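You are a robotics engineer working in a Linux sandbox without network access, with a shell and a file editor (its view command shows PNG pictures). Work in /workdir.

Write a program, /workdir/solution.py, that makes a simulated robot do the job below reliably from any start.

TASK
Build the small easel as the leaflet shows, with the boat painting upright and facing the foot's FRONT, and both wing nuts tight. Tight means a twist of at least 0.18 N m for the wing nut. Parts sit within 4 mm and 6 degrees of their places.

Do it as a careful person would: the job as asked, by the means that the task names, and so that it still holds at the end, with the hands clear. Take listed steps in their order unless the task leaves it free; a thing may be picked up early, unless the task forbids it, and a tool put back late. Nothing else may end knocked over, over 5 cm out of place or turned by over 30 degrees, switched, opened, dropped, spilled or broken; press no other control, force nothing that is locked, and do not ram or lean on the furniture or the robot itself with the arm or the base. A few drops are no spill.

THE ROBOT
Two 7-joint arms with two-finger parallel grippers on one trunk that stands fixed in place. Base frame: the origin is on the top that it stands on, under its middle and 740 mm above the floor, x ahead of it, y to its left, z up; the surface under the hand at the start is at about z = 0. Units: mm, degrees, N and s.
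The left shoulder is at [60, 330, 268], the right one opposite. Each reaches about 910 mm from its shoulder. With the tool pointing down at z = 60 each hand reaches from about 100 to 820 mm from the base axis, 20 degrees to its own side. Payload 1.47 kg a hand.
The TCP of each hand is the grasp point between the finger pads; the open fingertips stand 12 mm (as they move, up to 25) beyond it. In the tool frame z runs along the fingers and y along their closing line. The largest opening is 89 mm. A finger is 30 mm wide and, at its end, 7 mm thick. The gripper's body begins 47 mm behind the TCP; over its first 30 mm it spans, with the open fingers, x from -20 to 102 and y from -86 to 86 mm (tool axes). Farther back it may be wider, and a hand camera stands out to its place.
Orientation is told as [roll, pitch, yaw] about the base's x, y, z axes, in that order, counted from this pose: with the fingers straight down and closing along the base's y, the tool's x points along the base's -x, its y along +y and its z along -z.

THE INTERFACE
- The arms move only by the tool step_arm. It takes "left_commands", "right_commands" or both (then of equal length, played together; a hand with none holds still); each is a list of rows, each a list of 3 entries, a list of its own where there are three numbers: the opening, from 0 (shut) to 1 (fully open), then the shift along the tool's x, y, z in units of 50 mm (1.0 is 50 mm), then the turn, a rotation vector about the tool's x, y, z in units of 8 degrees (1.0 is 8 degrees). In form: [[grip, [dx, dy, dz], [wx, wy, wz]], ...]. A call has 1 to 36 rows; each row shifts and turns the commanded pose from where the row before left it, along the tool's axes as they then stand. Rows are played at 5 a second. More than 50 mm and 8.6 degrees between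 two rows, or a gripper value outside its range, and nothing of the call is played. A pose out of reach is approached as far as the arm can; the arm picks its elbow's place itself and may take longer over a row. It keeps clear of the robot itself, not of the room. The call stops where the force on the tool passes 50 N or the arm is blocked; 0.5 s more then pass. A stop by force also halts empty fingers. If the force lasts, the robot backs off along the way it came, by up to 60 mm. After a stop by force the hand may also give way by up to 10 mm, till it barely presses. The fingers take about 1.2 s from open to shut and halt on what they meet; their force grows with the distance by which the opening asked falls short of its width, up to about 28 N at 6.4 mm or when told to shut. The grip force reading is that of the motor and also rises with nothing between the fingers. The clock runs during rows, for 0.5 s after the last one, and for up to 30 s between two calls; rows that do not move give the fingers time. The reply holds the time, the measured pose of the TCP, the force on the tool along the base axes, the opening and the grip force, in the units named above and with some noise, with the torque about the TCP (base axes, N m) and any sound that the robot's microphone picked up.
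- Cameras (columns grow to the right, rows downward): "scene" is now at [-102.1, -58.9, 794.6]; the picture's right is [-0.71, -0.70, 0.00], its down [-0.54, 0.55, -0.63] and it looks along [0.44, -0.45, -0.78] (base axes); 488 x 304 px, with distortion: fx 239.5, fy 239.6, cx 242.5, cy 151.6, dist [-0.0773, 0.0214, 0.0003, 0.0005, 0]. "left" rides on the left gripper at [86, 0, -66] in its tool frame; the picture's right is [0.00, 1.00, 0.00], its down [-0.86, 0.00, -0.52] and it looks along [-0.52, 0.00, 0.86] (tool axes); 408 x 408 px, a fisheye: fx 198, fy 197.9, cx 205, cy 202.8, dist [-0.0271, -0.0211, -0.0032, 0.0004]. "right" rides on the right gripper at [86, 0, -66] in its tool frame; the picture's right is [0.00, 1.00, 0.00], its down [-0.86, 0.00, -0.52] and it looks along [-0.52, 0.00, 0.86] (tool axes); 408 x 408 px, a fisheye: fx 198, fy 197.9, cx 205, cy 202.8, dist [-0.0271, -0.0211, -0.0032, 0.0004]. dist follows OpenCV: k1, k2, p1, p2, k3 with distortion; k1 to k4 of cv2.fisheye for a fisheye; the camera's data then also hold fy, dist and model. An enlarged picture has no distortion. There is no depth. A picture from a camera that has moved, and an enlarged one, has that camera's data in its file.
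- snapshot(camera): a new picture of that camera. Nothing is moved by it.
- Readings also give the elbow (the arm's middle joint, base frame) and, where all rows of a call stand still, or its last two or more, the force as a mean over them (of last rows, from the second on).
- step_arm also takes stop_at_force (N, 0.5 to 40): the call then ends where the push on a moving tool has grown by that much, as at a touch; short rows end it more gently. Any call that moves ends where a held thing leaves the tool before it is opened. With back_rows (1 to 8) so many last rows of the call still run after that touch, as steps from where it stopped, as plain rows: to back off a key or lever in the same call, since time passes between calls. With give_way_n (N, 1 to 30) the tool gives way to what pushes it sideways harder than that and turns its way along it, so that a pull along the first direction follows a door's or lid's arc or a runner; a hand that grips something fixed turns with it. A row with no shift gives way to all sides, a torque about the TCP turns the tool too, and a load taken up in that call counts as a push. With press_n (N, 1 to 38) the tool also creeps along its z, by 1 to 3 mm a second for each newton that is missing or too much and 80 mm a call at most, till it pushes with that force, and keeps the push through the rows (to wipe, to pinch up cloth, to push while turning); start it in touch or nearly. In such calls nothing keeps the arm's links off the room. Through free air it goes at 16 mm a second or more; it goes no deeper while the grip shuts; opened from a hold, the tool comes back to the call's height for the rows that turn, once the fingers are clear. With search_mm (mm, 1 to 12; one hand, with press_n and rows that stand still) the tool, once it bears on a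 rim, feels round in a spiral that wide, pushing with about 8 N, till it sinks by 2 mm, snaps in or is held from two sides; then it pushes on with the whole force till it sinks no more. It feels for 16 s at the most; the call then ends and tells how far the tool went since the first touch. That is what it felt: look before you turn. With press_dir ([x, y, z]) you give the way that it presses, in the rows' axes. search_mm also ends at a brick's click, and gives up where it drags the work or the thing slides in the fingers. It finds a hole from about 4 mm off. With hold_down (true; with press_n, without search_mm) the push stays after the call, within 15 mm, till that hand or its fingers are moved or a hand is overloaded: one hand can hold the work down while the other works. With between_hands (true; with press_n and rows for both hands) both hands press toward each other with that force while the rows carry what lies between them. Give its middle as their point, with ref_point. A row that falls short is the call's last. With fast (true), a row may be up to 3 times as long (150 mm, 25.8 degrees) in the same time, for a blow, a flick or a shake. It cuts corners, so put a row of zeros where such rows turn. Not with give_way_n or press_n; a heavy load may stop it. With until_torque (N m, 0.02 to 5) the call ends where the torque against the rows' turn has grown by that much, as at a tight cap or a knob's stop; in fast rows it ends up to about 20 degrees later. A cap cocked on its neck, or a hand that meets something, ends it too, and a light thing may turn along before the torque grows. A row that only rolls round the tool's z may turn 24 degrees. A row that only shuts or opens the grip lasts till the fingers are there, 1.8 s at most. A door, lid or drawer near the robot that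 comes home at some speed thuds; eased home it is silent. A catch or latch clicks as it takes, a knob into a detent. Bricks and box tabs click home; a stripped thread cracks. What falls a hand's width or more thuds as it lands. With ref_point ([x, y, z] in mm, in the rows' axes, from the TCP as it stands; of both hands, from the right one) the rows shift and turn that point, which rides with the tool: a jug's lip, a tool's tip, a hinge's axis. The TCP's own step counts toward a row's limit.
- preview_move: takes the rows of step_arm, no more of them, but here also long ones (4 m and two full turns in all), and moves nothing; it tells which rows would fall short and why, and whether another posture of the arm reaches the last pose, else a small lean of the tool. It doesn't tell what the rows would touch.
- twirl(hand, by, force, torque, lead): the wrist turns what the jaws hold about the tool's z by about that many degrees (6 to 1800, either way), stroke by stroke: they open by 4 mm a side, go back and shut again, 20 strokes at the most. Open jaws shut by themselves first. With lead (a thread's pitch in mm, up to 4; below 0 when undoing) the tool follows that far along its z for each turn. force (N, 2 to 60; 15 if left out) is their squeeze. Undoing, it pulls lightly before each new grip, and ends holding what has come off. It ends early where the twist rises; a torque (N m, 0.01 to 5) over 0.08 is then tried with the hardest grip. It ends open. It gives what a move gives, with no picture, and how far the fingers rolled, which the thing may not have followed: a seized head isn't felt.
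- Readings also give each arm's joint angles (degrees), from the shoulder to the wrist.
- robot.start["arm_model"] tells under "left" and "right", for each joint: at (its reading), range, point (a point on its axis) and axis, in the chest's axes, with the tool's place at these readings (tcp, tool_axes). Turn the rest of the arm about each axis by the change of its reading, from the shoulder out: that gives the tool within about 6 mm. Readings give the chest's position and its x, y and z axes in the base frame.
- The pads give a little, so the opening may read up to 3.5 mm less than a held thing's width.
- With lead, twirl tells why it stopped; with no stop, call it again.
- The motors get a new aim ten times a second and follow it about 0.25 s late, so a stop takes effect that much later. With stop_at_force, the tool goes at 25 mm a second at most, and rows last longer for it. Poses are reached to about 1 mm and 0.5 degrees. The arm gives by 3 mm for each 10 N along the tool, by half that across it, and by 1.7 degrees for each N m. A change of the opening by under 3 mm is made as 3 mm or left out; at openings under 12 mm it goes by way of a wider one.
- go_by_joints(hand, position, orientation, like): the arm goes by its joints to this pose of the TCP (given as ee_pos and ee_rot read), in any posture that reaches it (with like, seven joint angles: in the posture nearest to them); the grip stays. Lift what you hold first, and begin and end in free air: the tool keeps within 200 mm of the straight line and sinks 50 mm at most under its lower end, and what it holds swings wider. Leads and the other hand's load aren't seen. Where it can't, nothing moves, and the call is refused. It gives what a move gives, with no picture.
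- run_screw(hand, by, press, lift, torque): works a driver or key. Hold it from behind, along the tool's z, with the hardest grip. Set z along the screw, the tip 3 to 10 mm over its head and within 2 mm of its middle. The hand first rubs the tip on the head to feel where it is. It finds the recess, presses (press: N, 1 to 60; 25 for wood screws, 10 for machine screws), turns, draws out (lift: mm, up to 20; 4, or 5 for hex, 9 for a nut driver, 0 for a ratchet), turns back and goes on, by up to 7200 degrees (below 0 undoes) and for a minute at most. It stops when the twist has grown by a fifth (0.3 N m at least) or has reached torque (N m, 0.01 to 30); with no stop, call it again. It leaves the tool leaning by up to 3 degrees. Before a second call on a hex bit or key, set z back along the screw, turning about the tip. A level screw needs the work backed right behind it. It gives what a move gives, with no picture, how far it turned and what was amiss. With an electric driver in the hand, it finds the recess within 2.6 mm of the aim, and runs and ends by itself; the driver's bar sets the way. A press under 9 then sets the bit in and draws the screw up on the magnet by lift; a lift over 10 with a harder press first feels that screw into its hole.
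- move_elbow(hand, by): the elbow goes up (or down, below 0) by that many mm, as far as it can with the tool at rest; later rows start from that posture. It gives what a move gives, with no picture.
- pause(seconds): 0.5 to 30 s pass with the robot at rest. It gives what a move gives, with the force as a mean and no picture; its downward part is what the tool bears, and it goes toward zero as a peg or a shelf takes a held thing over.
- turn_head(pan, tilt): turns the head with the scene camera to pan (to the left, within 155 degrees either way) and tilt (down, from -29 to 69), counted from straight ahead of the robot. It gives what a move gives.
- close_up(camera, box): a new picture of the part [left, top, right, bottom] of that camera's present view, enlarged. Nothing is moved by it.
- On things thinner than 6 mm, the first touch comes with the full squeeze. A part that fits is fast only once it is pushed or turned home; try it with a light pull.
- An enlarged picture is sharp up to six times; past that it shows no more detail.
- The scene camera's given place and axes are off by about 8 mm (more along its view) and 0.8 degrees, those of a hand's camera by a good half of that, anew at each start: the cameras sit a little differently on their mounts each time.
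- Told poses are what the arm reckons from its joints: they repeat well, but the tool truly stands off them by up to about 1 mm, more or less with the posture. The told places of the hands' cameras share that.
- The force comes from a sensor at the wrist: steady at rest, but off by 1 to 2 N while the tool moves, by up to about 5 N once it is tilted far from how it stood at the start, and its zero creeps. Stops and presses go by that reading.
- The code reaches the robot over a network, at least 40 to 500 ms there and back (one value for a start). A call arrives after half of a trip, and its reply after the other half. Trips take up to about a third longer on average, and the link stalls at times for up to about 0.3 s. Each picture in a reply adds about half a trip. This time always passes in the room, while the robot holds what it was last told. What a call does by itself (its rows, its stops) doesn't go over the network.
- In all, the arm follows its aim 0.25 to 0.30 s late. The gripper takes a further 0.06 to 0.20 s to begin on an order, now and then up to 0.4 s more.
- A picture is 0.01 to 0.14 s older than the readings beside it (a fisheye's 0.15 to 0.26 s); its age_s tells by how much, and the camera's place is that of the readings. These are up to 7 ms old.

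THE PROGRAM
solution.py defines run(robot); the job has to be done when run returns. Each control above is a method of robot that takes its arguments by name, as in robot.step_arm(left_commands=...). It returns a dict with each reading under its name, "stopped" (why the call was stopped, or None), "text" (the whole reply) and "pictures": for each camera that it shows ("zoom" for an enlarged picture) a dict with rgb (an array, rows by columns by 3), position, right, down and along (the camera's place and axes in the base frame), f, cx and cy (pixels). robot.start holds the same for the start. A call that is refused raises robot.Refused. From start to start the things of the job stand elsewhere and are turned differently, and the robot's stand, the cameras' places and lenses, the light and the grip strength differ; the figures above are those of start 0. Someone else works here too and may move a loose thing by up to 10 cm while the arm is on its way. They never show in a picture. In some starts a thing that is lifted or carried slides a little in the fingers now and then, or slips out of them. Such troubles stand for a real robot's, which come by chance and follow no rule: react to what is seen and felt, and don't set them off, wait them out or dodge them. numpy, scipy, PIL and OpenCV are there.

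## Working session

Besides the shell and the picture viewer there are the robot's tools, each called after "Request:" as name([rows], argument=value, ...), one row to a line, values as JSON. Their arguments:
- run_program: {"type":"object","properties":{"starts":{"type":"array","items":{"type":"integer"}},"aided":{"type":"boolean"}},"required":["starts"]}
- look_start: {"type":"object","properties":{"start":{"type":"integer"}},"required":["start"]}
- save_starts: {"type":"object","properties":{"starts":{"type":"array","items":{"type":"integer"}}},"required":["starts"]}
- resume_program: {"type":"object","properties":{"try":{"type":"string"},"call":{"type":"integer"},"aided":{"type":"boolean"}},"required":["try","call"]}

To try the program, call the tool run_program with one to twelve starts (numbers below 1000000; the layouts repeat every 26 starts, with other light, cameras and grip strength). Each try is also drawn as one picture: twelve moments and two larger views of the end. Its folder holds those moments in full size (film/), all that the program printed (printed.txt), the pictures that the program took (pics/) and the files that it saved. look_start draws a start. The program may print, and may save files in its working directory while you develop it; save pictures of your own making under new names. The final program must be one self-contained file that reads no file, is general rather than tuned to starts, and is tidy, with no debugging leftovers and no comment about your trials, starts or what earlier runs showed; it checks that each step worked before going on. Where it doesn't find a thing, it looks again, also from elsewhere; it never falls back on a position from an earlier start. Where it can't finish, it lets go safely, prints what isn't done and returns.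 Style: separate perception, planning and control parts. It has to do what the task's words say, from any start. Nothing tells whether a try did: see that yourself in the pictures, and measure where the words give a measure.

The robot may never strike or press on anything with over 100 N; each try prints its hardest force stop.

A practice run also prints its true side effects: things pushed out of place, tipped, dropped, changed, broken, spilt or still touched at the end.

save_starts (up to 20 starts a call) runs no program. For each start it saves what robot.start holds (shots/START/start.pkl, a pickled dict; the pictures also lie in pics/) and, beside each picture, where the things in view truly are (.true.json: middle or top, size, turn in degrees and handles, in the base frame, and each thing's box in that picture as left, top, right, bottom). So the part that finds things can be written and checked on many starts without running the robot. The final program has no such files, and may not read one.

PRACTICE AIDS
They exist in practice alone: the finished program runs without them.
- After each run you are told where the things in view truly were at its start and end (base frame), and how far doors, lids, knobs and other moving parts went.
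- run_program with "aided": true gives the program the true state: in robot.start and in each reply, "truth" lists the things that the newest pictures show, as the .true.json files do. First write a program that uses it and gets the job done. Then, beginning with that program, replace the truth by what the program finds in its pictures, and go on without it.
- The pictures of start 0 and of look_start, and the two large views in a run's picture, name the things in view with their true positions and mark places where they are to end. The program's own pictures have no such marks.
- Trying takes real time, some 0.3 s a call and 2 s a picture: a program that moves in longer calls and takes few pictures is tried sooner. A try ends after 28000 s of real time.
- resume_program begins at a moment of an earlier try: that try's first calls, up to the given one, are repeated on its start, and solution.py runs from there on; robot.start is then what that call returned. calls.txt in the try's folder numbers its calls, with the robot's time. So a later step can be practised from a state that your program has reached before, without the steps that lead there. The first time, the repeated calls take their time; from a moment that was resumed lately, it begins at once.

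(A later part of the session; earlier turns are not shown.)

```bash
cd /workdir/dev; cat src/d_vision.py
```

```text
# ======================================================================================
# Perception, part 1: pictures, and fitting shapes to their edges
# ======================================================================================

class View:
    """A picture with its camera. `mount` is how the camera truly sits against its told pose."""

    def __init__(self, picture, mount=None, blockers=()):
        self.picture = picture
        self.rgb = picture['rgb']
        self.told = pose(picture['position'], np.c_[picture['right'], picture['down'], picture['along']])
        self.mount = np.eye(4) if mount is None else mount
        self.blockers = list(blockers)
        self.size = np.array(self.rgb.shape[1::-1])
        self.smooth = cv2.GaussianBlur(self.rgb.astype(np.float32), (0, 0), 0.7)

    @property
    def camera(self):
        return self.told @ self.mount

    def pixels(self, local):
        """Where points, given in the camera's frame, lie in the picture."""
        p = self.picture
        x, y, z = np.moveaxis(local, -1, 0)
        if p.get('model') == 'fisheye':
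            r = np.hypot(x, y) + 1e-9
            t = np.minimum(np.arctan2(r, z), 1.3)
            gain = t * np.polyval(np.r_[p['dist'][::-1], 1], t * t) / r
        else:
            gain = 1 / np.maximum(z, 1e-3)
            if 'dist' in p:
                r2 = np.minimum((x * x + y * y) * gain * gain, 2.5)
                gain = gain * (1 + p['dist'][0] * r2 + p['dist'][1] * r2 * r2)
        return np.stack([p['f'] * x * gain + p['cx'], p.get('fy', p['f']) * y * gain + p['cy']], -1)

    def project(self, points):
        return self.pixels(apply(inverse(self.camera), points))

    def within(self, pixels, border=3):
        inside = ((pixels > border) & (pixels < self.size - 1 - border)).all(-1)
        if self.picture.get('model') == 'fisheye':
            inside &= np.linalg.norm(pixels - self.size / 2, axis=-1) < self.size[0] / 2 - 6 - border
        return inside

    def clear(self, points, things=()):
        """Which points are hidden neither by the gripper nor by the (shape, pose) pairs."""
        seen = np.ones(len(points), bool)
        for shape, T in self.blockers + list(things):
            back = inverse(T)
            seen[seen] = ~shape.hides(apply(back, points[seen]), apply(back, self.camera[:3, 3]))
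        return seen

    def sample(self, pixels):
        flat = np.clip(pixels, -9, 9999).astype(np.float32).reshape(len(pixels), -1, 2)
        values = cv2.remap(self.smooth, flat[..., 0], flat[..., 1], cv2.INTER_LINEAR, borderMode=cv2.BORDER_REPLICATE)
        return values.reshape(pixels.shape[:-1] + (3,))


def tones(rgb):
    """Lightness, red against blue, and green against both, on a scale that the exposure does not change."""
    return np.log(rgb + 12) @ np.array([[1 / 3, 1, -0.5], [1 / 3, 0, 1], [1 / 3, -1, -0.5]], np.float32)


def warmth(tone):
    """From 0 to 1, how much a colour is that of wood or brass and not that of the grey table."""
    return np.clip((tone[..., 1] - 0.24) / 0.24, 0, 1)


class EdgeScan:
    """The edges of a shape that a view should show, with the picture's contrast across each."""

    STEPS = 2

    def __init__(self, view, shape, T, pivot, reach, others=()):
        edges = shape.edges
        to_camera = inverse(view.camera) @ T
        eye = inverse(to_camera)[:3, 3]
        sight = unit(eye - edges[:, :3])
        first, second = np.sum(edges[:, 6:9] * sight, 1), np.sum(edges[:, 9:12] * sight, 1)
        kind = edges[:, 12]
        grazing = np.select([kind == Shape.ROUND, kind == Shape.RIDGE], [0, 0.06], 0)
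        best, worst = np.maximum(first, second), np.minimum(first, second)
        outline = (best > grazing) & (worst < grazing) & np.isin(kind, (Shape.RIDGE, Shape.ROUND))
        keep = outline | ((worst > grazing) & (kind != Shape.ROUND))
        keep &= np.abs(np.sum(edges[:, 3:6] * sight, 1)) < 0.97
        local = apply(to_camera, edges[:, :3])
        keep &= (local[:, 2] > 5) & view.within(view.pixels(local))
        keep[keep] = ~shape.hides(edges[keep, :3], eye)
        keep[keep] = view.clear(apply(T, edges[keep, :3]), others)
        self.view, self.count = view, int(keep.sum())
        if not self.count:
            return
        edges, local, self.outline = edges[keep], local[keep], outline[keep]
        self.points, self.pixels = edges[:, :3], view.pixels(local)
        slope = np.stack([view.pixels(local + 0.01 * axis) - self.pixels for axis in np.eye(3)], -1) / 0.01
        along = unit(np.einsum('nij,nj->ni', slope, edges[:, 3:6] @ to_camera[:3, :3].T))
        normals = np.c_[-along[:, 1], along[:, 0]]
        across = np.einsum('ni,nij->nj', normals, slope)
        outward = np.sum(across * ((edges[:, 6:9] + edges[:, 9:12]) @ to_camera[:3, :3].T), 1)
        flip = np.where(outward < 0, -1.0, 1.0)[:, None]
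        self.normals, self.scale = normals * flip, np.linalg.norm(across, axis=1)
        across = unit(across * flip) @ (inverse(pivot) @ view.camera)[:3, :3].T
        self.jacobian = np.c_[across, np.radians(np.cross(apply(inverse(pivot) @ T, self.points), across))]
        self._read(along, int(np.clip(np.ceil(reach * np.median(self.scale)), 3, 70)))
        self.warm = edges[:, 13] > 0
        sides = np.where(self.outline[:, None], self.inner, np.minimum(self.inner, self.outer))
        self.contrast *= np.where(self.warm[:, None], 0.15 + 0.85 * sides, 1)

    def _read(self, along, half):
        k = self.STEPS
        offsets = np.arange(-(half + 2) * k, (half + 2) * k + 1) / k
        lines = self.pixels[:, None] + offsets[:, None] * self.normals[:, None]
        colours = sum(self.view.sample(lines + side * along[:, None]) for side in (-1.5, 0, 1.5)) / 3
        profile = tones(colours)
        self.steepness = np.linalg.norm(colours[:, 3 * k:-k] - colours[:, k:-3 * k], axis=2)
        self.offsets = offsets[2 * k:-2 * k]
        self.inner, self.outer = warmth(profile[:, :-4 * k]), warmth(profile[:, 4 * k:])
        change = profile[:, 3 * k:-k] - profile[:, k:-3 * k]
        self.contrast = np.linalg.norm(change, axis=2) * self.view.within(lines[:, 2 * k:-2 * k], 1)

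    def votes(self, twists, blur):
        """How well the picture bears out each small motion of the shape."""
        merit = np.clip((self.contrast - 0.02) / 0.16, 0, 1)
        merit += 0.7 * (self.outline & self.warm)[:, None] * np.clip(self.inner - self.outer, 0, 1)
        width = max(blur * np.median(self.scale) * self.STEPS, 1)
        merit = cv2.dilate(merit.astype(np.float32), np.ones((1, int(width) | 1), np.uint8))
        merit = cv2.GaussianBlur(merit, (int(4 * width) | 1, 1), 0.7 * width)
        merit[:, [0, -1]] = 0
        moved = (twists @ (self.jacobian * self.scale[:, None] * self.STEPS).T).round().astype(int)
        columns = np.clip(moved + merit.shape[1] // 2, 0, merit.shape[1] - 1)
        return merit[np.arange(self.count), columns].sum(1)

    def nearest(self, spread):
        """For each point the likeliest edge: how many mm off it lies, and how far to trust it."""
        c = self.contrast
        peak = np.zeros_like(c, bool)
        peak[:, 1:-1] = (c[:, 1:-1] >= c[:, :-2]) & (c[:, 1:-1] > c[:, 2:])
        width = np.maximum(spread * self.scale, 1.2)[:, None]
        merit = peak * np.clip(c - 0.02, 0, 0.25) * np.exp(-0.5 * (self.offsets / width) ** 2)
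        rows, best = np.arange(self.count), np.clip(merit.argmax(1), 2, c.shape[1] - 3)
        trust = np.clip((c[rows, best] - 0.025) / 0.07, 0, 1) * (merit.max(1) > 1e-4)
        best += np.argmax([self.steepness[rows, best + d] for d in (-1, 0, 1)], 0) - 1
        before, at, after = (self.steepness[rows, best + d] for d in (-1, 0, 1))
        fine = np.clip(0.5 * (before - after) / np.minimum(before - 2 * at + after, -1e-9), -1, 1)
        return (self.offsets[best] + fine / self.STEPS) / self.scale, trust


@dataclass
class Fit:
    """A fitted pose; `support` is the share of the outline in view that the pictures bear out, `merit` how sharply."""

    pose: np.ndarray
    support: float = 0.0
    merit: float = 0.0
    points: int = 0
    information: np.ndarray = None
    weakest: float = 0.0


def fit_shape(shape, guess, views, spread, pivot=None, others=()):
    """Fit a shape's pose to the views.

    `spread` tells how far off the guess may be: three shifts and three turns in the axes of
    `pivot`, which is by default the shape's middle with the base's axes.
    """
    pivot = pose(apply(guess, shape.middle)) if pivot is None else pivot
    spread = np.asarray(spread, float)
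    levers = np.linalg.norm(np.cross(apply(inverse(pivot) @ guess, shape.corners)[:, None], np.eye(3)), axis=2).max(0)
    sway = np.hypot(spread[:3].max(), 0.7 * np.max(np.radians(spread[3:]) * levers))
    twist = np.zeros(6)
    chance = np.random.default_rng(0)

    def scans(reach):
        moved = pivot @ twist_pose(twist)
        found = [EdgeScan(view, shape, moved @ inverse(pivot) @ guess, pose(moved[:3, 3], pivot[:3, :3]), reach, others)
                 for view in views]
        return [scan for scan in found if scan.count]

    share = 1.0
    while sway * share > 0.5:
        trials = chance.normal(size=(700, 6)) * spread * share
        trials[0] = 0
        found = scans(3 * sway * share)
        if not found:
            return Fit(guess)
        votes = sum(scan.votes(trials, 0.22 * sway * share) for scan in found) / sum(scan.count for scan in found)
        twist += trials[np.argmax(votes - 0.003 * np.sum(((twist + trials) / spread) ** 2, 1))]
        share *= 0.45
    for width in (1.2, 0.8, 0.6, 0.45, 0.45):
        found = scans(2.5 * width)
        if not found:
            return Fit(guess)
        misses, trust = np.concatenate([scan.nearest(width) for scan in found], 1)
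        scale, outline, jacobian = (np.concatenate([getattr(scan, name) for scan in found])
                                    for name in ('scale', 'outline', 'jacobian'))
        noise = np.hypot(0.5, 0.9 / scale)
        weight = trust / (1 + (misses / np.maximum(width, 0.8 / scale)) ** 2) ** 2 / noise ** 2 * min(1, 100 / len(scale))
        # Blur makes a whole outline look wider or narrower, which must not be taken for distance.
        swell = 0.4 * outline / scale
        shared = weight * swell / np.sqrt(1 + weight @ swell ** 2)
        weighted = jacobian.T * weight - np.outer(jacobian.T @ shared, shared)
        information = weighted @ jacobian
        twist += np.linalg.solve(information + np.diag(spread ** -2), weighted @ misses - twist / spread ** 2)
    agrees = (np.abs(misses) < np.maximum(0.7, 1.2 / scale)) & (trust > 0.2)
    seen, due = (jacobian[rows, :3].T @ jacobian[rows, :3] + 2 * np.eye(3) for rows in (outline & agrees, outline))
    return Fit(pivot @ twist_pose(twist) @ inverse(pivot) @ guess,
               agrees[outline].sum() / max(outline.sum(), 12), np.mean(trust / (1 + (2 * misses / noise) ** 2)),
               int(agrees.sum()), information, np.linalg.eigvals(np.linalg.solve(due, seen)).real.min())


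def calibrate(shape, guess, groups):
    """How the hand's camera sits on its mount, from groups of views of one thing; and the thing's pose."""
    pivot = pose(apply(guess, shape.middle))
    arm_error = np.diag([0.3] * 3 + [0.1] * 3) ** 2
    state = np.zeros(12)

    def unpack(values):
        return twist_pose(values[:6]), pivot @ twist_pose(values[6:]) @ inverse(pivot) @ guess

    def misses(values):
        mount, T = unpack(values)
        parts = [values[:6] / [4, 4, 4, 0.6, 0.6, 0.6], [(T[2, 3] / 0.7)], T[2, :2] / 0.003]
        for view, fit, weight in fits:
            seen = view.camera @ inverse(view.told @ mount) @ T
            parts.append(weight @ pose_twist(inverse(pivot) @ seen @ inverse(fit.pose) @ pivot))
        return np.concatenate(parts)

    for spread in ([7, 7, 5, 0.6, 0.6, 2], [2, 2, 2, 0.5, 0.5, 0.5], [0.9, 0.9, 0.9, 0.3, 0.3, 0.3]):
        mount, T = unpack(state)
        fits = []
        for views in groups:
            for view in views:
                view.mount = mount
            fit = fit_shape(shape, T, views, spread, pivot)
            if fit.support > 0.55:
                doubt = np.linalg.inv(fit.information + 1e-3 * np.eye(6)) + arm_error
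                fits.append((views[0], fit, np.linalg.cholesky(np.linalg.inv(doubt)).T))
        state = least_squares(misses, state, loss='soft_l1').x
    print('calib', len(fits), state.round(2), np.abs(misses(state)[9:]).reshape(-1, 6).max(1).round(1), [round(f.support, 2) for _, f, _ in fits])  # DEV
    return unpack(state) if len(fits) >= 3 else None
```

```bash
cd /workdir/dev; cat src/e_search.py
```

```text
# ======================================================================================
# Perception, part 2: finding the things on the table
# ======================================================================================

def disc(radius):
    return cv2.getStructuringElement(cv2.MORPH_ELLIPSE, (2 * radius + 1, 2 * radius + 1))


def footprint(solids, size):
    """The cells of a map that the solids, given in cells, cover as seen from above."""
    covered = np.zeros(size, np.uint8)
    for solid in solids:
        cv2.fillConvexPoly(covered, cv2.convexHull(np.int32(solid[:, 1::-1].round())), 1)
    return covered


def light_cue(tone):
    return tone[..., 0]


def ink_cue(tone):
    """How much darker than the paper round it a pixel is."""
    light = light_cue(tone)
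    return np.clip((cv2.morphologyEx(light, cv2.MORPH_CLOSE, np.ones((31, 31), np.uint8)) - light - 0.1) / 0.4, 0, 1)


def grey_edge_cue(tone):
    """How much the lightness changes at a pixel that is away from all colour."""
    spread = cv2.morphologyEx(light_cue(tone), cv2.MORPH_GRADIENT, np.ones((3, 3), np.uint8))
    return np.clip((spread - 0.06) / 0.16, 0, 1) * (1 - cv2.dilate(warmth(tone), np.ones((5, 5), np.uint8)))


@dataclass
class Pattern:
    """Points, in levels of equal height, where a cue should be strong (weight above 0) or absent (below 0)."""

    cue: callable
    points: np.ndarray
    weights: np.ndarray

    @classmethod
    def of(cls, cue, present, absent):
        return cls(cue, np.vstack([present, absent]),
                   np.r_[np.full(len(present), 1 / len(present)), np.full(len(absent), -1 / len(absent))])


@functools.lru_cache(maxsize=None)
def pattern(kind, rest):
    """How a thing that lies in this way shows on the table map: by its outline or, the leaflet, by its drawings."""
    if kind is LEAFLET:
        points = np.array([(x, 0, z) for x in range(-200, 201, 3) for z in LEAFLET_LINES])
        inked = np.array([any(left <= x <= right for left, right in LEAFLET_LINES[z]) for x, _, z in points])
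        return Pattern.of(ink_cue, apply(BOARD, points[inked]), apply(BOARD, points[~inked]))
    covered = footprint([apply(kind.resting(170, 170, 0, rest), solid) for solid in kind.shape.solids], (340, 340))
    away = cv2.distanceTransform(1 - covered, cv2.DIST_L2, 3)
    cue, height, near, far = (grey_edge_cue, 24, 12, 26) if kind is CUP else (warmth, 12, 4, 11)
    present, absent = (np.c_[np.argwhere(cells) - 170, np.full(cells.sum(), height)] for cells in (covered > 0, (away > near) & (away < far)))
    return Pattern.of(cue, present, absent)


@dataclass(eq=False)
class Guess:
    """Where a thing may lie, and how well the table map bears that out."""

    kind: Kind
    rest: int
    x: float
    y: float
    yaw: float
    score: float
    height: float = 0.0

    def thing(self, turned=0.0):
        if self.kind is LEAFLET:
            return Thing(LEAFLET, shift(self.x, self.y) @ turn(Z, self.yaw), ROUGH)
        return Thing(self.kind, shift(z=self.height) @ self.kind.resting(self.x, self.y, self.yaw + turned, self.rest), ROUGH)

    def boxes(self):
        return self.kind.shape.boxes.at(self.thing().pose)

    def overlaps(self, boxes):
        return self.boxes.gaps(boxes).min() < -6


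class TableMap:
    """What several views show of a part of the table, laid out as if seen from straight above."""

    CELL = 3.0

    def __init__(self, views, area, screens=(), known=()):
        self.views, self.screens = views, screens
        self.grid = np.stack(np.meshgrid(*(np.arange(*span, self.CELL) for span in area[:2]), 0.0, indexing='ij'), -1)[:, :, 0]
        self.cues, self.layers = {}, {}
        solids = [(apply(thing.pose, solid) - self.grid[0, 0]) / self.CELL for thing in known for solid in thing.kind.shape.solids]
        self.unknown = 1 - cv2.dilate(footprint(solids, self.grid.shape[:2]), disc(2))

    def layer(self, cue, height):
        """A cue's mean over the views on a level plane; steep views count most, and screened ones not at all."""
        if cue not in self.cues:
            self.cues[cue] = [cue(tones(view.smooth)) for view in self.views]
        if (cue, height) not in self.layers:
            points = self.grid + Z * height
            few = points[::4, ::4]
            total, weights = np.zeros((2, *points.shape[:2]))
            for view, picture in zip(self.views, self.cues[cue]):
                pixels = view.project(points).astype(np.float32)
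                weight = view.clear(few.reshape(-1, 3), self.screens).reshape(few.shape[:2])
                weight = cv2.erode(weight.astype(np.float32), np.ones((5, 5))) * unit(view.camera[:3, 3] - few)[..., 2] ** 4
                weight = cv2.resize(weight, points.shape[1::-1]) * view.within(pixels)
                total += weight * cv2.remap(picture, pixels, None, cv2.INTER_LINEAR)
                weights += weight
            self.layers[cue, height] = (total / (weights + 1e-4)).astype(np.float32)
        return self.layers[cue, height]

    def table(self):
        """The cells within the outline of the largest light patch, which is the table's top, and those well inside it."""
        light = self.layer(light_cue, 0)
        patches = cv2.morphologyEx(np.uint8(light > np.percentile(light, 93) - 0.27), cv2.MORPH_OPEN, np.ones((5, 5), np.uint8))
        _, labels, sizes, _ = cv2.connectedComponentsWithStats(patches)
        top = np.uint8(labels == 1 + sizes[1:, cv2.CC_STAT_AREA].argmax())
        outline = cv2.dilate(cv2.fillConvexPoly(0 * top, cv2.convexHull(cv2.findNonZero(top)), 1), disc(4))
        return outline, cv2.erode(cv2.dilate(top, disc(20)), disc(24)) | cv2.erode(outline, disc(30))

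    def matches(self, marks, yaw):
        """How well the pattern, turned by this angle, fits at each cell."""
        points = apply(turn(Z, yaw), marks.points)
        cells = np.round(points[:, :2] / self.CELL).astype(int)
        half = np.abs(cells).max(0)
        score = 0
        for height in np.unique(marks.points[:, 2]):
            level = marks.points[:, 2] == height
            kernel = np.zeros(2 * half + 1, np.float32)
            np.add.at(kernel, tuple((cells[level] + half).T), marks.weights[level])
            score = score + cv2.filter2D(self.layer(marks.cue, height) * self.unknown, -1, kernel, borderType=cv2.BORDER_CONSTANT)
        return score

    def guesses(self, kind, least, turns=None):
        """Where a thing of this kind may lie, the likeliest first."""
        size = np.ptp(kind.shape.corners, axis=0).max()
        outline, inland = self.table
        plausible = outline if size > 150 else outline * (0.4 + 0.6 * inland)
        found = []
        for rest in range(len(kind.rests) if kind is NUT else 1):
            yaws = np.arange(0, 360 / kind.likeness(rest), np.clip(900 / size, 4, 30)) if turns is None else turns
            scores = np.array([self.matches(pattern(kind, rest), yaw) for yaw in yaws])
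            best = scores.max(0) * plausible
            for cell in np.argwhere((best > least) & (best == cv2.dilate(best, disc(5)))):
                found.append(Guess(kind, rest, *self.grid[(*cell,)][:2], yaws[scores[(slice(None), *cell)].argmax()], best[(*cell,)]))
        return sorted(found, key=lambda guess: -guess.score)


def measure(thing, views, scene, spread, yaw_spread=None):
    """Fit a thing that stands on something level; `spread` is how far off it may be."""
    size = np.linalg.norm(np.ptp(thing.kind.shape.corners, axis=0))
    shapes = [thing.kind.shape] + [LOADED_HOLDER] * (thing.kind is HOLDER and not scene.of_kind(PAINTING))
    rise = 0.6 * spread if thing.doubt >= ROUGH else 0.5
    spreads = [spread, spread, rise, 0.15, 0.15, yaw_spread or 100 * spread / size]
    fits = [fit_shape(shape, thing.pose, views, spreads, pose(thing.middle), scene.around(thing)) for shape in shapes]
    return max(fits, key=lambda fit: fit.support)


def picture_faces_front(T, views, scene):
    """Whether the painting's blue side is the one that this pose takes for its front; None if neither is in sight."""
    blues = []
    for side in (-1, 1):
        points = apply(T, list(itertools.product(range(-60, 61, 15), [side * 8.5], range(30, 101, 10))))
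        blue = [0.0]
        for view in views:
            pixels = view.project(points)
            seen = view.within(pixels) & (unit(view.camera[:3, 3] - points) @ T[:3, 1] * side > 0.2)
            seen[seen] = view.clear(points[seen], [pair for pair in scene.around() if pair[0] is not PAINTING.shape])
            if seen.sum() > 20:
                blue.append(np.mean(tones(view.sample(pixels[seen]))[:, 1] < -0.2))
        blues.append(max(blue))
    return bool(blues[0] > blues[1]) if abs(blues[0] - blues[1]) > 0.3 else None


def seen_in_place(part, views, scene, least):
    """The pose in which the views show a part in its place on the easel, or None if they do not."""
    kind, seat = part.kind, scene.foot.pose @ part.place
    guesses, spread, slack = [seat], [1.5, 1.5, 1.5, 0.7, 0.7, 1], 0
    if kind is PAINTING:
        guesses = [seat @ shift(x=x) for x in (0, -8, 8, -16, 16)]
    if kind is NUT:
        guesses = [shift(z=-THREAD / 2) @ seat @ turn(Z, yaw) for yaw in range(0, 180, 30)]
        spread, slack = [1.5, 1.5, 2.5, 0.3, 0.3, 15], THREAD / 2
    fit = max((fit_shape(kind.shape, guess, views, spread, others=scene.around(part)) for guess in guesses), key=lambda fit: fit.merit)
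    off = np.abs(apply(fit.pose, kind.shape.middle) - apply(guesses[0], kind.shape.middle)) - slack * Z
    backward = kind is PAINTING and picture_faces_front(fit.pose, views, scene) is False
    print('final', kind.name, len(views), round(fit.support, 2), fit.points, pose_twist(inverse(seat) @ fit.pose).round(1), backward)  # DEV
    return fit.pose if fit.support > least and off.max() < 4 and not backward else None


def leaflet_near(thing, views):
    """The leaflet's pose, measured anew round this one; None if the views do not bear it out."""
    x, y, yaw = *thing.pose[:2, 3], bearing(thing.pose[:3, 0])
    found = TableMap(views, box(x - 300, x + 300, y - 300, y + 300, 0, 0)).guesses(LEAFLET, 0.42, yaw + np.arange(-6, 7))
    return found[0].thing().pose if found else None


def recognise(rivals, views, scene):
    """Of the guesses for one spot, the thing that close views from above bear out best; or None."""
    best, highest = None, 0
    if rivals[0].kind is NUT:
        rivals = [replace(rivals[0], rest=rest) for rest in range(len(NUT.rests))]
    for guess in rivals:
        for turned in range(0, 360, 45 if guess.kind is NUT else 180):
            thing = guess.thing(turned)
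            fit = measure(thing, views, scene, 8, 18 if guess.kind is NUT else None)
            merit = fit.merit + 0.5 * guess.score - 0.08 * (guess.rest > 0)
            if fit.support > guess.kind.least_support and merit > highest:
                best, highest = replace(thing, pose=fit.pose), merit
    print('   recognise', [(g.kind.name, g.rest, round(float(g.score), 2)) for g in rivals][:3], '-> none') if best is None else None  # DEV
    return best


def draped(thing, scene):
    """The pose in which a thing would come to lie if it sank straight down onto the table and the low things there."""
    offsets = apply(thing.pose, thing.kind.shape.edges[::3, :3]) - thing.middle
    columns = (offsets + thing.middle) * [1, 1, 0] + np.arange(1, 60, 2)[:, None, None] * Z
    covered = np.zeros(columns.size // 3, bool)
    for other in scene:
        if other.middle[2] < 60 and np.linalg.norm(other.middle - thing.middle) < 280:
            back = inverse(other.pose)
            covered |= other.kind.shape.hides(apply(back, columns.reshape(-1, 3)), apply(back, thing.middle + 1e5 * Z))
    heights = 2 * covered.reshape(len(columns), -1).sum(0) - offsets[:, 2]
    z, a, b = linprog([1, 0, 0], -np.c_[np.ones(len(offsets)), offsets[:, :2]], -heights, bounds=[(0, None), (-1, 1), (-1, 1)]).x
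    return shift(*thing.middle[:2], z) @ turn(np.degrees(np.arctan([b, -a, 0]))) @ pose(-thing.middle) @ thing.pose


def fallen_poses(guess, scene):
    """The poses to try for a thing that may have fallen: in each rest and turn, flat on the table and on what lies there."""
    kind = guess.kind
    step, offsets = (45, [0]) if kind in (NUT, CUP) else (180, [0, -15, 15, -30, 30])
    for rest, offset in itertools.product(range(len(kind.rests)), offsets):
        for turned in range(0, 360 // kind.likeness(rest), step):
            thing = replace(guess, rest=rest).thing(turned)
            thing.pose = pose(apply(turn(Z, guess.yaw), offset * X)) @ thing.pose
            on_others = draped(thing, scene)
            if np.abs(apply(on_others - thing.pose, kind.shape.corners)).max() > 4:
                yield on_others
            if abs(offset) < 20:
                yield thing.pose


def recognise_fallen(rivals, views, scene):
    """The same for a thing that may lie any way up or askew, from views of several sides."""
    others = sum((thing.kind.shape.boxes.at(thing.pose) for thing in scene), Boxes.of([]))
    best, highest = None, 0
    for kind, guess in {guess.kind: guess for guess in reversed(rivals)}.items():
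        def fitted(T):
            spread = [5, 5, 2, 6, 6, 18] if kind in (NUT, CUP) else [8, 5, 3, 8, 2, 3]
            return fit_shape(kind.shape, T, views, spread, pose(apply(T, kind.shape.middle)) @ turn(Z, guess.yaw), scene.around())

        fits = sorted(map(fitted, fallen_poses(guess, scene)), key=lambda fit: -fit.merit)[:5]
        for fit in fits + [fitted(fit.pose) for fit in fits]:
            found = kind.level(fit.pose)
            lowest = kind.lowest(found)
            rests_on_something = -3 < lowest < 3 or (lowest > 0 and kind.shape.boxes.at(found).gaps(others).min() < 3)
            merit = fit.merit + 0.03 * (abs(found[2, :3] @ kind.rests[0][2, :3] - 1) < 1e-6)
            print('      ', kind.name, 'sup %.2f merit %.3f low %.1f' % (fit.support, fit.merit, lowest), apply(found, kind.shape.middle).round(), found[2, :3].round(2)) if fit.support > 0.6 else None  # DEV
            if fit.support > 0.6 and merit > highest and rests_on_something:
                best, highest = Thing(kind, shift(z=-lowest * (lowest < 3)) @ found, 1.5), merit
    return best
```

```bash
cd /workdir/dev; cat src/h_control.py src/i_worker.py
```

```text
# ======================================================================================
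# Control, part 1: one arm, its jaws and its camera
# ======================================================================================

class Setback(Exception):
    """A move or a step did not go as it should."""


class Arm:
    ROWS_A_CALL = 36

    def __init__(self, robot, hand):
        self.robot, self.hand = robot, hand
        self.readings = robot.start
        self.chain = Chain(robot.start, hand)
        self.lens = View(robot.start['pictures'][hand])
        self.mount = np.eye(4)
        self.grip = 1.0
        self.at_rest = True
        self.aim = self.tool

    def _read(self, name):
        return np.array(self.readings[f'{self.hand}_{name}'], float)

    @property
    def tool(self):
        return pose(self._read('ee_pos'), Rotation.from_euler('xyz', self._read('ee_rot'), degrees=True).as_matrix() @ TOOL_DOWN)

    @property
    def posture(self):
        return self._read('joint angles')

    @property
    def roll(self):
        return self.chain.roll(self.posture)

    @property
    def opening(self):
        return float(self._read('gripper_width'))

    @property
    def force(self):
        return self._read('contact_force')

    @property
    def torque(self):
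        return self._read('ft_torque')

    def _move(self, control, **arguments):
        """Returns why the move was stopped, or None."""
        self.readings = control(**arguments)
        self.at_rest = False
        return self.readings['stopped']

    def rest(self):
        if not self.at_rest:
            self.readings = self.robot.pause(seconds=0.5)
            self.at_rest = True

    def row(self, motion=np.eye(4)):
        return [self.grip, (motion[:3, 3] / 50).tolist(), (rotation_vector(motion) / 8).tolist()]

    def play(self, rows, **options):
        for first in range(0, len(rows), self.ROWS_A_CALL):
            stopped = self._move(self.robot.step_arm, **{f'{self.hand}_commands': rows[first:first + self.ROWS_A_CALL]}, **options)
            if stopped:
                return stopped
        return None

    def follow(self, poses, **options):
        """Lead the tool through the poses. The rows start from the pose last aimed at, which is finer than the arm's steps."""
        poses = [self.aim] + list(poses)
        stopped = self.play([self.row(inverse(a) @ b) for a, b in zip(poses, poses[1:])], **options)
        self.aim = poses[-1]
        if stopped:
            way = np.vstack([line(a, b, 0.2) for a, b in zip(poses, poses[1:])])
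            misses = np.linalg.norm((way - self.tool)[:, :3] * [30, 30, 30, 1], axis=(1, 2))
            self.aim = way[misses.argmin()] if misses.min() < 1.5 else self.tool
        return stopped

    def glide(self, goal, step=20.0, **options):
        """Move the tool in a straight line, `step` mm a row at most."""
        distance, angle = apart(self.aim, goal)
        count = int(max(distance / step, angle / 6)) + 1
        return self.follow([between(self.aim, goal, (k + 1) / count) for k in range(count)], **options)

    def hold_at(self, goal):
        """Bring the tool to rest at a nearby pose in free air, as closely as the arm can."""
        for _ in range(3):
            if self.glide(goal, step=10):
                raise Setback('the hand met something')
            self.rest()
            distance, angle = apart(self.tool, goal)
            if distance < 1.0 and angle < 0.6:
                return
            print('resync', round(distance, 2), round(angle, 2))  # DEV
            self.aim = self.tool
        if distance > 2.5 or angle > 1.5:
            raise Setback('the arm falls short of its aim')

    def swing(self, posture):
        """Go by the joints, in pieces short enough for the way to be the planned one."""
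        start = self.posture
        pieces = int(np.max(np.abs(posture - start) / [35, 30, 35, 35, 60, 50, 100])) + 1
        for first, last in itertools.pairwise(np.linspace(start, posture, pieces + 1)):
            tools = self.chain.forward(np.linspace(first, last, int(np.abs(last - first).max() / 2.5) + 2))[0]
            angles = Rotation.from_matrix(tools[-1, :3, :3] @ TOOL_DOWN).as_euler('xyz', degrees=True)
            before, self.aim = self.aim, tools[-1]
            try:
                stopped = self._move(self.robot.go_by_joints, hand=self.hand, position=tools[-1, :3, 3].tolist(),
                                     orientation=angles.tolist(), like=last.tolist())
            except self.robot.Refused:
                print('REFUSED', first.round(), last.round())  # DEV
                self.aim = before
                stopped = self.follow(tools[1:])
            if stopped:
                self.aim = self.tool
                raise Setback(f'the arm was stopped on its way: {stopped}')

    def jaws(self, opening):
        self.grip = float(np.clip(opening / WIDEST, 0, 1))
        self.play([self.row()])

    def _view(self, picture):
        return View(picture, self.mount, [(hand_shape(round(self.opening)), self.tool)])

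    def snapshot(self):
        self.rest()
        return self._view(self.robot.snapshot(camera=self.hand)['pictures'][self.hand])

    def close_up(self, points, margin=8):
        """An enlarged picture of the part of the view where the points lie."""
        self.rest()
        pixels = self.lens.pixels(apply(inverse(self.tool @ CAMERA @ self.mount), points))
        pixels = np.clip(pixels, 30, self.lens.size - 30)
        half = np.clip(np.ptp(pixels, axis=0).max() / 2 + margin, 30, 140)
        middle = np.clip((pixels.min(0) + pixels.max(0)) / 2, half + 8, self.lens.size - half - 8)
        frame = np.r_[middle - half, middle + half].round().astype(int).tolist()
        return self._view(self.robot.close_up(camera=self.hand, box=frame)['pictures']['zoom'])


# ======================================================================================
# Control, part 2: getting about, looking, taking and putting down
# ======================================================================================

# How far a thing may have moved in the fingers, and how much better a picture must bear that out to be believed.
SLIDES = [([0.6, 0.5, 0.6, 0.3, 0.4, 0.3], 0), ([0.7, 0.6, 5, 0.4, 4, 0.3], 0.04), ([6, 0.7, 6, 0.5, 6, 0.5], 0.1)]
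SWINGS = [([0.5, 0.5, 0.3, 0.3, 2.5, 0.3], 0)]


class Worker:
    """The working arm, with what it knows of the things on the table."""

    def __init__(self, robot):
        self.arm, self.idle = Arm(robot, 'right'), Arm(robot, 'left')
        self.scene = Scene()
        self.planner = Planner(self.arm.chain, trunk_boxes(self.arm.chain, self.idle.chain), self.scene)
        self.held = self.hold = None
        self.way_out, self.way_back = [], None
        self.parked = False

    @property
    def bulk(self):
        hand = hand_boxes(round(self.arm.opening))
        return hand + self.held.kind.shape.boxes.at(inverse(self.hold.tool)) if self.held else hand

    # ---- getting about

    def travel(self, posture):
        arm = self.arm
        way = self.planner.way(arm.posture, posture, self.bulk, self.planner.obstacles([self.held]), bool(self.held))
        if way is None:
            raise Setback('there is no free way for the arm')
        departure, postures, arrival = way
        self.glide(departure)
        for posture in postures:
            arm.swing(posture)
            self.check_hold()
        self.glide(arrival)

    def glide(self, goal, **options):
        distance, angle = apart(self.arm.aim, goal)
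        stopped = self.arm.glide(goal, **options) if distance > 1.5 or angle > 1 else None
        self.check_hold()
        if stopped:
            raise Setback(f'the hand was stopped: {stopped}')

    def visit(self, target, distance, slants, **choice):
        """Go where the camera sees the target; tells whether there is such a place."""
        postures = self.planner.stations(target, distance, slants, self.bulk, **choice)
        if not len(postures):
            return False
        effort = self.planner.strain(postures) + np.abs(postures - self.arm.posture).max(1) / 40
        self.travel(postures[effort.argmin()])
        return True

    # ---- looking

    def pictures(self, *spots, wide=True):
        """A wide picture, and a close-up of each set of points."""
        views = [self.arm.snapshot()] if wide else []
        views += [self.arm.close_up(points) for points in spots]
        for view in views if self.held else ():
            view.blockers.append((self.held.kind.shape, self.arm.tool @ inverse(self.hold.tool)))
        return views

    def sight(self, thing, around, wide=True):
        """Measure a thing from where the hand is; tells whether it is about where it was thought to be."""
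        points = apply(thing.pose, thing.kind.shape.edges[:, :3])
        away = np.linalg.norm(points - around, axis=1)
        views = self.pictures(points[away < max(100, away.min() + 40)], wide=wide)
        fit = measure(thing, views, self.scene, 2 + 1.5 * thing.doubt)
        note('sight', thing, fit, views)  # DEV
        if fit.support < 0.5:
            return False
        self.scene.move(thing, fit.pose)
        thing.doubt = min(thing.doubt, 1.0)
        return True

    def measure_hold(self, ways=SLIDES):
        """Measure how the held thing sits between the fingers, and whether it has slid in one of these ways."""
        shape = self.held.kind.shape
        self.arm.rest()
        tool = self.arm.tool
        points = apply(inverse(self.hold.tool), shape.edges[:, :3])
        view = self.arm.close_up(apply(tool, points[points[:, 0] > min(10, points[:, 0].max() - 30)]), margin=20)
        guess, pivot = tool @ inverse(self.hold.tool), tool @ shift(z=fingertip_depth(self.hold.width) - 6)
        pivot = pivot @ turn(Y, np.degrees(np.arctan2(-tool[2, 0], -tool[2, 2])))
        fits = [fit_shape(shape, guess, [view], spread, pivot) for spread, _ in ways]
        print('   ', [(round(float(f.support), 2), round(float(f.merit), 3), pose_twist(inverse(pivot) @ f.pose @ inverse(guess) @ pivot)[::2].round(1).tolist()) for f in fits])  # DEV
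        fit = fits[np.argmax([fit.merit - margin for fit, (_, margin) in zip(fits, ways)])]
        self.held.pose = guess  # DEV
        note('hold' if fit is fits[0] else 'SLID', self.held, fit, [view], pivot)  # DEV
        if fit.support < 0.45:
            raise Setback(f'the {self.held.kind.name} does not sit in the fingers as it should')
        self.held.pose, self.hold = fit.pose, replace(self.hold, tool=inverse(fit.pose) @ tool)

    # ---- taking and putting down

    @property
    def holding(self):
        return self.held is not None and -min(6, self.hold.width / 2) < self.arm.opening - self.hold.width < 2.5

    def check_hold(self):
        if self.held:
            self.held.pose = self.arm.tool @ inverse(self.hold.tool)
            if not self.holding:
                raise Setback(f'the {self.held.kind.name} is not between the fingers')

    def reach_round(self, transfer):
        """Take a last look at the thing, and lower the open fingers round it."""
        arm, thing, grasp = self.arm, transfer.thing, transfer.grasp
        planned = thing.pose @ grasp.tool
        self.travel(transfer.hover)
        arm.jaws(transfer.opening + 10)
        if not self.sight(thing, planned[:3, 3]):
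            raise Setback(f'the {thing.kind.name} is not where it was')
        tool = thing.kind.level(thing.pose) @ grasp.tool
        if max(apart(tool, planned)) > 10:
            raise Setback(f'the {thing.kind.name} has moved')
        arm.jaws(transfer.opening)
        arm.hold_at(raised(tool, 30))
        if arm.glide(tool, stop_at_force=6):
            note('touch', arm.tool[2, 3] - tool[2, 3], arm.force)  # DEV
            if arm.tool[2, 3] > tool[2, 3] + 2.5:
                raise Setback(f'the fingers met something over the {thing.kind.name}')
        if not self.sight(thing, tool[:3, 3], wide=False):
            raise Setback(f'the {thing.kind.name} has gone from between the fingers')

    def close_on(self, thing, grasp):
        arm = self.arm
        arm.jaws(0)
        arm.rest()
        grip = inverse(thing.pose) @ arm.tool
        centred = grip @ shift(y=(inverse(grip) @ grasp.tool)[1, 3])
        self.held, self.hold = thing, replace(grasp, tool=pose(centred[:3, 3], grasp.tool[:3, :3]))
        note('closed', arm.opening, arm.force, pose_twist(inverse(grasp.tool) @ grip))  # DEV
        self.check_hold()

    def take(self, transfer):
        thing = transfer.thing
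        self.reach_round(transfer)
        headroom = self.planner.headroom(thing)
        if headroom == LIFT and (thing.kind is PAINTING or thing.kind.lowest(thing.pose) < 2):
            self.way_back = transfer.hover, thing.pose
        self.close_on(thing, transfer.grasp)
        self.glide(raised(self.arm.aim, headroom), step=12)
        drop_test(self, transfer)  # DEV

    def withdraw(self):
        clear = self.planner.escape(self.arm.aim, self.bulk, self.planner.obstacles([self.held]), self.arm.posture)
        self.glide(self.arm.aim @ shift(z=-40) if clear is None else clear, stop_at_force=4)

    def release(self, spare=8):
        """Open the fingers if they are shut, and draw the hand back."""
        if not self.arm.grip:
            self.arm.jaws(self.arm.opening + spare)
        self.held = self.hold = None
        self.way_out, self.way_back = [], None
        self.withdraw()

    def put_down(self, target):
        arm, thing = self.arm, self.held
        tool = letting_go(thing.kind, self.hold, target)
        arm.hold_at(raised(tool, 30))
        arm.glide(raised(tool, -4), step=4, stop_at_force=4)
        arm.rest()
        self.check_hold()
        note('put', pose_twist(inverse(target) @ thing.pose), arm.force)  # DEV
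        if arm.tool[2, 3] > tool[2, 3] + 6:
            raise Setback(f'something lies where the {thing.kind.name} was to go')
        thing.pose, thing.doubt = target, 1.0
        self.release()
        thing.doubt = 4.0
        if not self.sight(thing, self.arm.tool[:3, 3]):
            raise Setback(f'the {thing.kind.name} does not lie as it was meant to')

    def pull(self, transfer):
        arm, thing, grasp = self.arm, transfer.thing, transfer.grasp
        self.reach_round(transfer)
        if grasp.closes:
            arm.jaws(0)
        stopped = arm.glide(transfer.target @ grasp.tool, step=6, stop_at_force=20)
        arm.rest()
        note('pulled', stopped, arm.force, arm.opening)  # DEV
        slack = pose(unit(grasp.tool[:3, 2] * [1, 1, 0]) * (0 if grasp.closes else 5))
        self.scene.move(thing, thing.kind.level(arm.aim @ inverse(grasp.tool) @ slack))
        arm.jaws(transfer.opening)
        self.glide(raised(thing.pose @ slack @ inverse(thing.pose) @ arm.aim, HOVER))
        thing.doubt = 8.0
        if not self.sight(thing, arm.tool[:3, 3]):
            raise Setback(f'the {thing.kind.name} did not come along')

    def roll_over(self, target):
        """Give the held part to the left hand in this pose, which rolls it the right way up, and take it back."""
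        arm, left, thing = self.arm, self.idle, self.held
        end = min(thing.kind.ends, key=lambda end: apart(target @ end.tool, CLUTCHES[0])[0])
        arm.hold_at(target @ self.hold.tool)
        self.parked = False
        left.swing(left.chain.postures(target @ end.tool @ shift(z=-80))[0][0, 0])
        left.jaws(end.width + 22)
        if left.glide(target @ end.tool, stop_at_force=6):
            raise Setback(f'the left hand met the {thing.kind.name}')
        left.jaws(0)
        if abs(left.opening - end.width) > 4:
            raise Setback(f'the left hand has no hold of the {thing.kind.name}')
        arm.jaws(arm.opening + 22)
        self.held = self.hold = self.way_back = None
        self.glide(raised(arm.aim, 80), stop_at_force=6)
        clutch = max(CLUTCHES, key=lambda clutch: (clutch @ inverse(end.tool))[2, :3] @ thing.kind.rests[0][2, :3])
        left.swing(left.chain.postures(clutch)[0][0, 0])
        thing.pose = clutch @ inverse(end.tool)
        grasp = self.planner.taking_back(thing, arm.aim)
        if grasp is None:
            raise Setback(f'the {thing.kind.name} cannot be taken back from the left hand')
        arm.jaws(grasp.width + 22)
        self.glide(raised(thing.pose @ grasp.tool, HOVER))
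        self.glide(thing.pose @ grasp.tool, stop_at_force=6)
        self.close_on(thing, grasp)
        self.park()
        self.lay_down()

    def park(self):
        """Bring the left arm out of the way; what it alone holds is first lowered to the table."""
        left = self.idle
        if not left.grip and left.opening > 8 and not self.holding:
            left.glide(raised(left.aim, -left.aim[2, 3]), stop_at_force=4)
        left.jaws(WIDEST)
        if left.glide(left.tool @ shift(z=-70), stop_at_force=15):
            raise Setback('the left hand met something as it drew back')
        left.swing(PARKED)
        self.parked = True

    def move(self, transfer):
        """Bring a thing to another place on the table."""
        note('move', transfer.thing.kind.name, transfer.entry is None, transfer.cost, transfer.hover.round())  # DEV
        if transfer.entry is None:
            self.pull(transfer)
            return
        self.take(transfer)
        self.travel(transfer.entry)
        self.measure_hold()
        if transfer.thing.kind.lowest(transfer.target) > HOVER:
            self.roll_over(transfer.target)
        else:
            self.put_down(transfer.target)

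    def lay_down(self):
        """Lay the held thing back where it was taken, or else on a free spot."""
        way, self.way_back = self.way_back or self.planner.laying_down(self.held, self.hold), None
        if way:
            self.travel(way[0])
            self.put_down(way[1])

    def free_hands(self):
        """Park the left arm. Lay down what the right hand still holds, or else just open it and draw it back."""
        self.arm.rest()
        self.arm.aim = self.arm.tool
        if not self.parked:
            self.park()
        way_out, self.way_out = self.way_out, []
        for tool in way_out if self.holding else ():
            self.glide(tool, stop_at_force=15)
        if self.holding:
            with contextlib.suppress(Setback):
                self.lay_down()
        if self.holding:
            self.arm.glide(raised(self.arm.aim, -self.arm.aim[2, 3]), stop_at_force=4)
        if self.held:
            self.scene.remove(self.held)
        self.release()
```

```bash
cd /workdir/dev; cat src/i_worker2.py
```

```text
# ======================================================================================
# Control, part 3: looking round for the things
# ======================================================================================

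class Scout(Worker):
    """Finds out where everything is, at the start and again after a setback."""

    TALLEST, TALLEST_LOOSE = 275, 135
    AREA = box(-30, 1050, -1150, 450, 0, 0)
    ROUNDS = [(450, 500, -12, (-30, 0, 35, 65)), (210, 480, 10, (80, 35, -10)), (620, 450, 0, (-42, -17, 8, 33, 58))]
    SEARCHES = [((LEAFLET,), 0.2), (WOODEN, 0.35), ((HOLDER,), 0.12), ((PAINTING,), 0), ((NUT,), 0.2), ((CUP,), 0.2)]

    def __init__(self, robot):
        super().__init__(robot)
        self.calibrated = False
        self.asides = itertools.cycle((0, 9, -6))
        self.overviews = []
        self.portraits = {}
        self.columns = self.planner.trunk[:3]

    def survey(self):
        """Look over the table from above, round by round, till nothing is missing; each time from a little elsewhere."""
        if not self.overviews and self.arm.glide(raised(self.arm.tool, 40), stop_at_force=15):
            raise Setback('the hand met something on its way up')
        self.planner.expect_unknown(0 if self.calibrated else self.TALLEST)
        self.overviews = []
        self.arm.jaws(WIDEST)
        aside = next(self.asides)
        for number, (reach, distance, slant, bearings) in enumerate(self.ROUNDS):
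            for way in np.add(bearings, aside):
                target = (self.arm.chain.shoulder + apply(turn(Z, way), reach * X)) * [1, 1, 0]
                if self.visit(target, distance, [slant], bearings=way + np.array([180, 160, 200])):
                    self.overviews += self.pictures()
            if not number:
                self.forget_what_moved()
                known = list(self.scene) if self.calibrated else []
                self.planner.expect_unknown(self.TALLEST_LOOSE if self.calibrated else self.TALLEST)
            for kinds, least in self.SEARCHES:
                self.search(kinds, least, known)
            if not self.scene.missing():
                break
        if {LEAFLET, FOOT, HOLDER, PAINTING} - set(self.scene.steps_left()[:1]) & set(self.scene.missing()):
            lacking = ', '.join(kind.name for kind in self.scene.missing())
            if not self.scene.of_kind(PAINTING):
                self.scene[:] = [thing for thing in self.scene if thing.kind is not HOLDER]
            raise Setback(f'not in sight: {lacking}')
        self.planner.expect_unknown(0)
        if not self.calibrated:
            self.calibrate()
        self.refine()
        self.planner.extend_ground()

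    def portray(self, things):
        """A wide and a close picture from high above the first of the things."""
        if not self.visit(things[0].middle * [1, 1, 0], 460, (-20, 0, 15, -35)):
            return []
        views = self.pictures(np.vstack([thing.corners for thing in things]))
        self.overviews.append(views[0])
        return views

    def look_round(self, corners, distance, sides, wide=True):
        """Slanting pictures of the room between the corners, from each of the sides that the arm can get to."""
        views = []
        for side in sides:
            if self.visit((corners.min(0) + corners.max(0)) / 2, distance, (50, 35), bearings=side + np.array([0, -20, 20])):
                views += self.pictures(corners, wide=wide)
        return views

    def forget_what_moved(self):
        for thing in [thing for thing in self.scene if thing.kind is not LEAFLET and thing.place is None]:
            fit = measure(thing, self.overviews, self.scene, 2.5)
            if fit.support < thing.kind.least_support or apart(fit.pose, thing.pose)[0] > 4:
                print('doubtful', thing.kind.name, round(fit.support, 2))  # DEV
                fit = measure(thing, self.portray([thing]), self.scene, 5)
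                if fit.support > thing.kind.least_support:
                    self.scene.move(thing, fit.pose)
                elif thing.kind is not FOOT or not any(other.place is not None for other in self.scene):
                    self.scene.remove(thing)

    def candidates(self, kinds, least, known):
        if kinds == [PAINTING]:
            return [Guess(PAINTING, 0, *apply(holder.pose, along * X)[:2], bearing(holder.pose[:3, 0]), 1.0, IN_HOLDER)
                    for holder in self.scene.of_kind(HOLDER) for along in (0, -20, 20)]
        screens = [(thing.kind.shape, thing.pose) for thing in self.scene if thing.middle[2] > 40 or thing.kind is FOOT]
        table = TableMap(self.overviews, self.AREA, screens + [(Shape.of(self.columns), np.eye(4))], known)
        guesses = [guess for kind in kinds for guess in table.guesses(kind, least)]
        for guess in guesses if self.calibrated else ():
            guess.score *= min(1, 1 - self.planner.beyond(guess.thing().middle) / 250)
        return sorted((guess for guess in guesses if guess.score > least / 2), key=lambda guess: -guess.score)

    def search(self, kinds, least, known):
        """Look closely at the likeliest spots for the missing ones of the kinds, which may have fallen onto the known things."""
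        kinds = [kind for kind in kinds if kind in self.scene.missing()]
        guesses = self.candidates(kinds, least, known) if kinds else []
        misses = 0
        while misses < 4:
            beneath = known + self.scene.of_kind(HOLDER) * (kinds == [PAINTING])
            taken = self.columns.at(np.eye(4), 20) + self.planner.things(beneath)[1:]
            first = next((guess for guess in guesses if guess.kind in self.scene.missing() and not guess.overlaps(taken)), None)
            if first is None:
                return
            near = [guess for guess in guesses if guess.kind in self.scene.missing() and guess.overlaps(first.boxes)
                    and not guess.overlaps(taken)]
            rivals = [guess for guess in near if guess.score > 0.6 * first.score][:10]
            views = self.portray([guess.thing() for guess in rivals])
            thing = self.identify(rivals, views)
            if thing:
                self.scene.append(thing)
                self.portraits[thing] = views
            else:
                guesses = [guess for guess in guesses if guess not in near]
                misses += 1

    def identify(self, rivals, views):
        if rivals[0].kind is LEAFLET:
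            found = leaflet_near(rivals[0].thing(), self.overviews)
            return None if found is None else Thing(LEAFLET, found, ROUGH)
        if self.calibrated and rivals[0].kind not in (HOLDER, PAINTING):
            guessed = rivals[0].thing()
            ways = [way for way in rivals[0].yaw + np.array([70, 290, 190, 110, 250, 10])
                    if self.planner.beyond(guessed.middle - apply(turn(Z, way), 250 * X)) < 80]
            sides = self.look_round(np.vstack([guessed.corners - 20, guessed.corners + 20]), 330, ways[:3], wide=False)
            keep('fallen', views + sides, [(KINDS.index(g.kind), g.rest, g.x, g.y, g.yaw, g.score, g.height) for g in rivals])  # DEV
            thing = recognise_fallen(rivals, views[1:] + sides, self.scene)
            note('fallen', rivals[0].kind.name, rivals[0].score, len(sides), thing and (thing.middle.round(), thing.pose[2, :3].round(2)))  # DEV
        else:
            thing = recognise(rivals, views, self.scene)
        if thing and thing.kind is PAINTING:
            for side in (0, -1, 1):
                if side and self.visit(thing.middle, 430, (35, 25), bearings=bearing(side * thing.pose[:3, 1]) + np.array([0, -30, 30, -55, 55])):
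                    self.overviews += self.pictures()
                in_front = picture_faces_front(thing.pose, self.overviews, self.scene)
                if in_front is not None:
                    return replace(thing, pose=thing.pose @ turn(Z, 0 if in_front else 180))
            return None
        return thing

    def calibrate(self):
        """Find how the camera sits on its mount, by looking at the foot from all round."""
        foot = self.scene.foot
        groups = []
        for slant, distance, count in ((31, 230, 4), (0, 230, 1), (52, 260, 2)):
            for sector in np.arange(count) * 360 / count:
                if self.visit(foot.middle, distance, [slant], bearings=sector + np.linspace(0, 200 / count, 5)):
                    groups.append(self.pictures(foot.corners, wide=False))
        found = calibrate(FOOT.shape, foot.pose, groups)
        if found is None:
            raise Setback('the camera could not be checked against the foot')
        self.arm.mount, foot.pose = found
        foot.doubt = 0.5
        self.calibrated = True

    def refine(self):
        """Measure the newly found things again in their pictures, now with the camera's true place."""
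        for view in self.overviews + sum(self.portraits.values(), []):
            view.mount = self.arm.mount
        for thing in [thing for thing in self.scene if thing.doubt >= ROUGH]:
            if thing.kind is LEAFLET:
                found = leaflet_near(thing, self.overviews)
                if found is not None:
                    thing.pose, thing.doubt = found, 5.0
            else:
                rise = IN_HOLDER * (thing.kind is PAINTING) - thing.kind.lowest(thing.pose)
                thing.pose, thing.doubt = raised(thing.kind.level(thing.pose), rise), 1.5
                thing.pose = measure(thing, self.portraits[thing], self.scene, 7).pose
```

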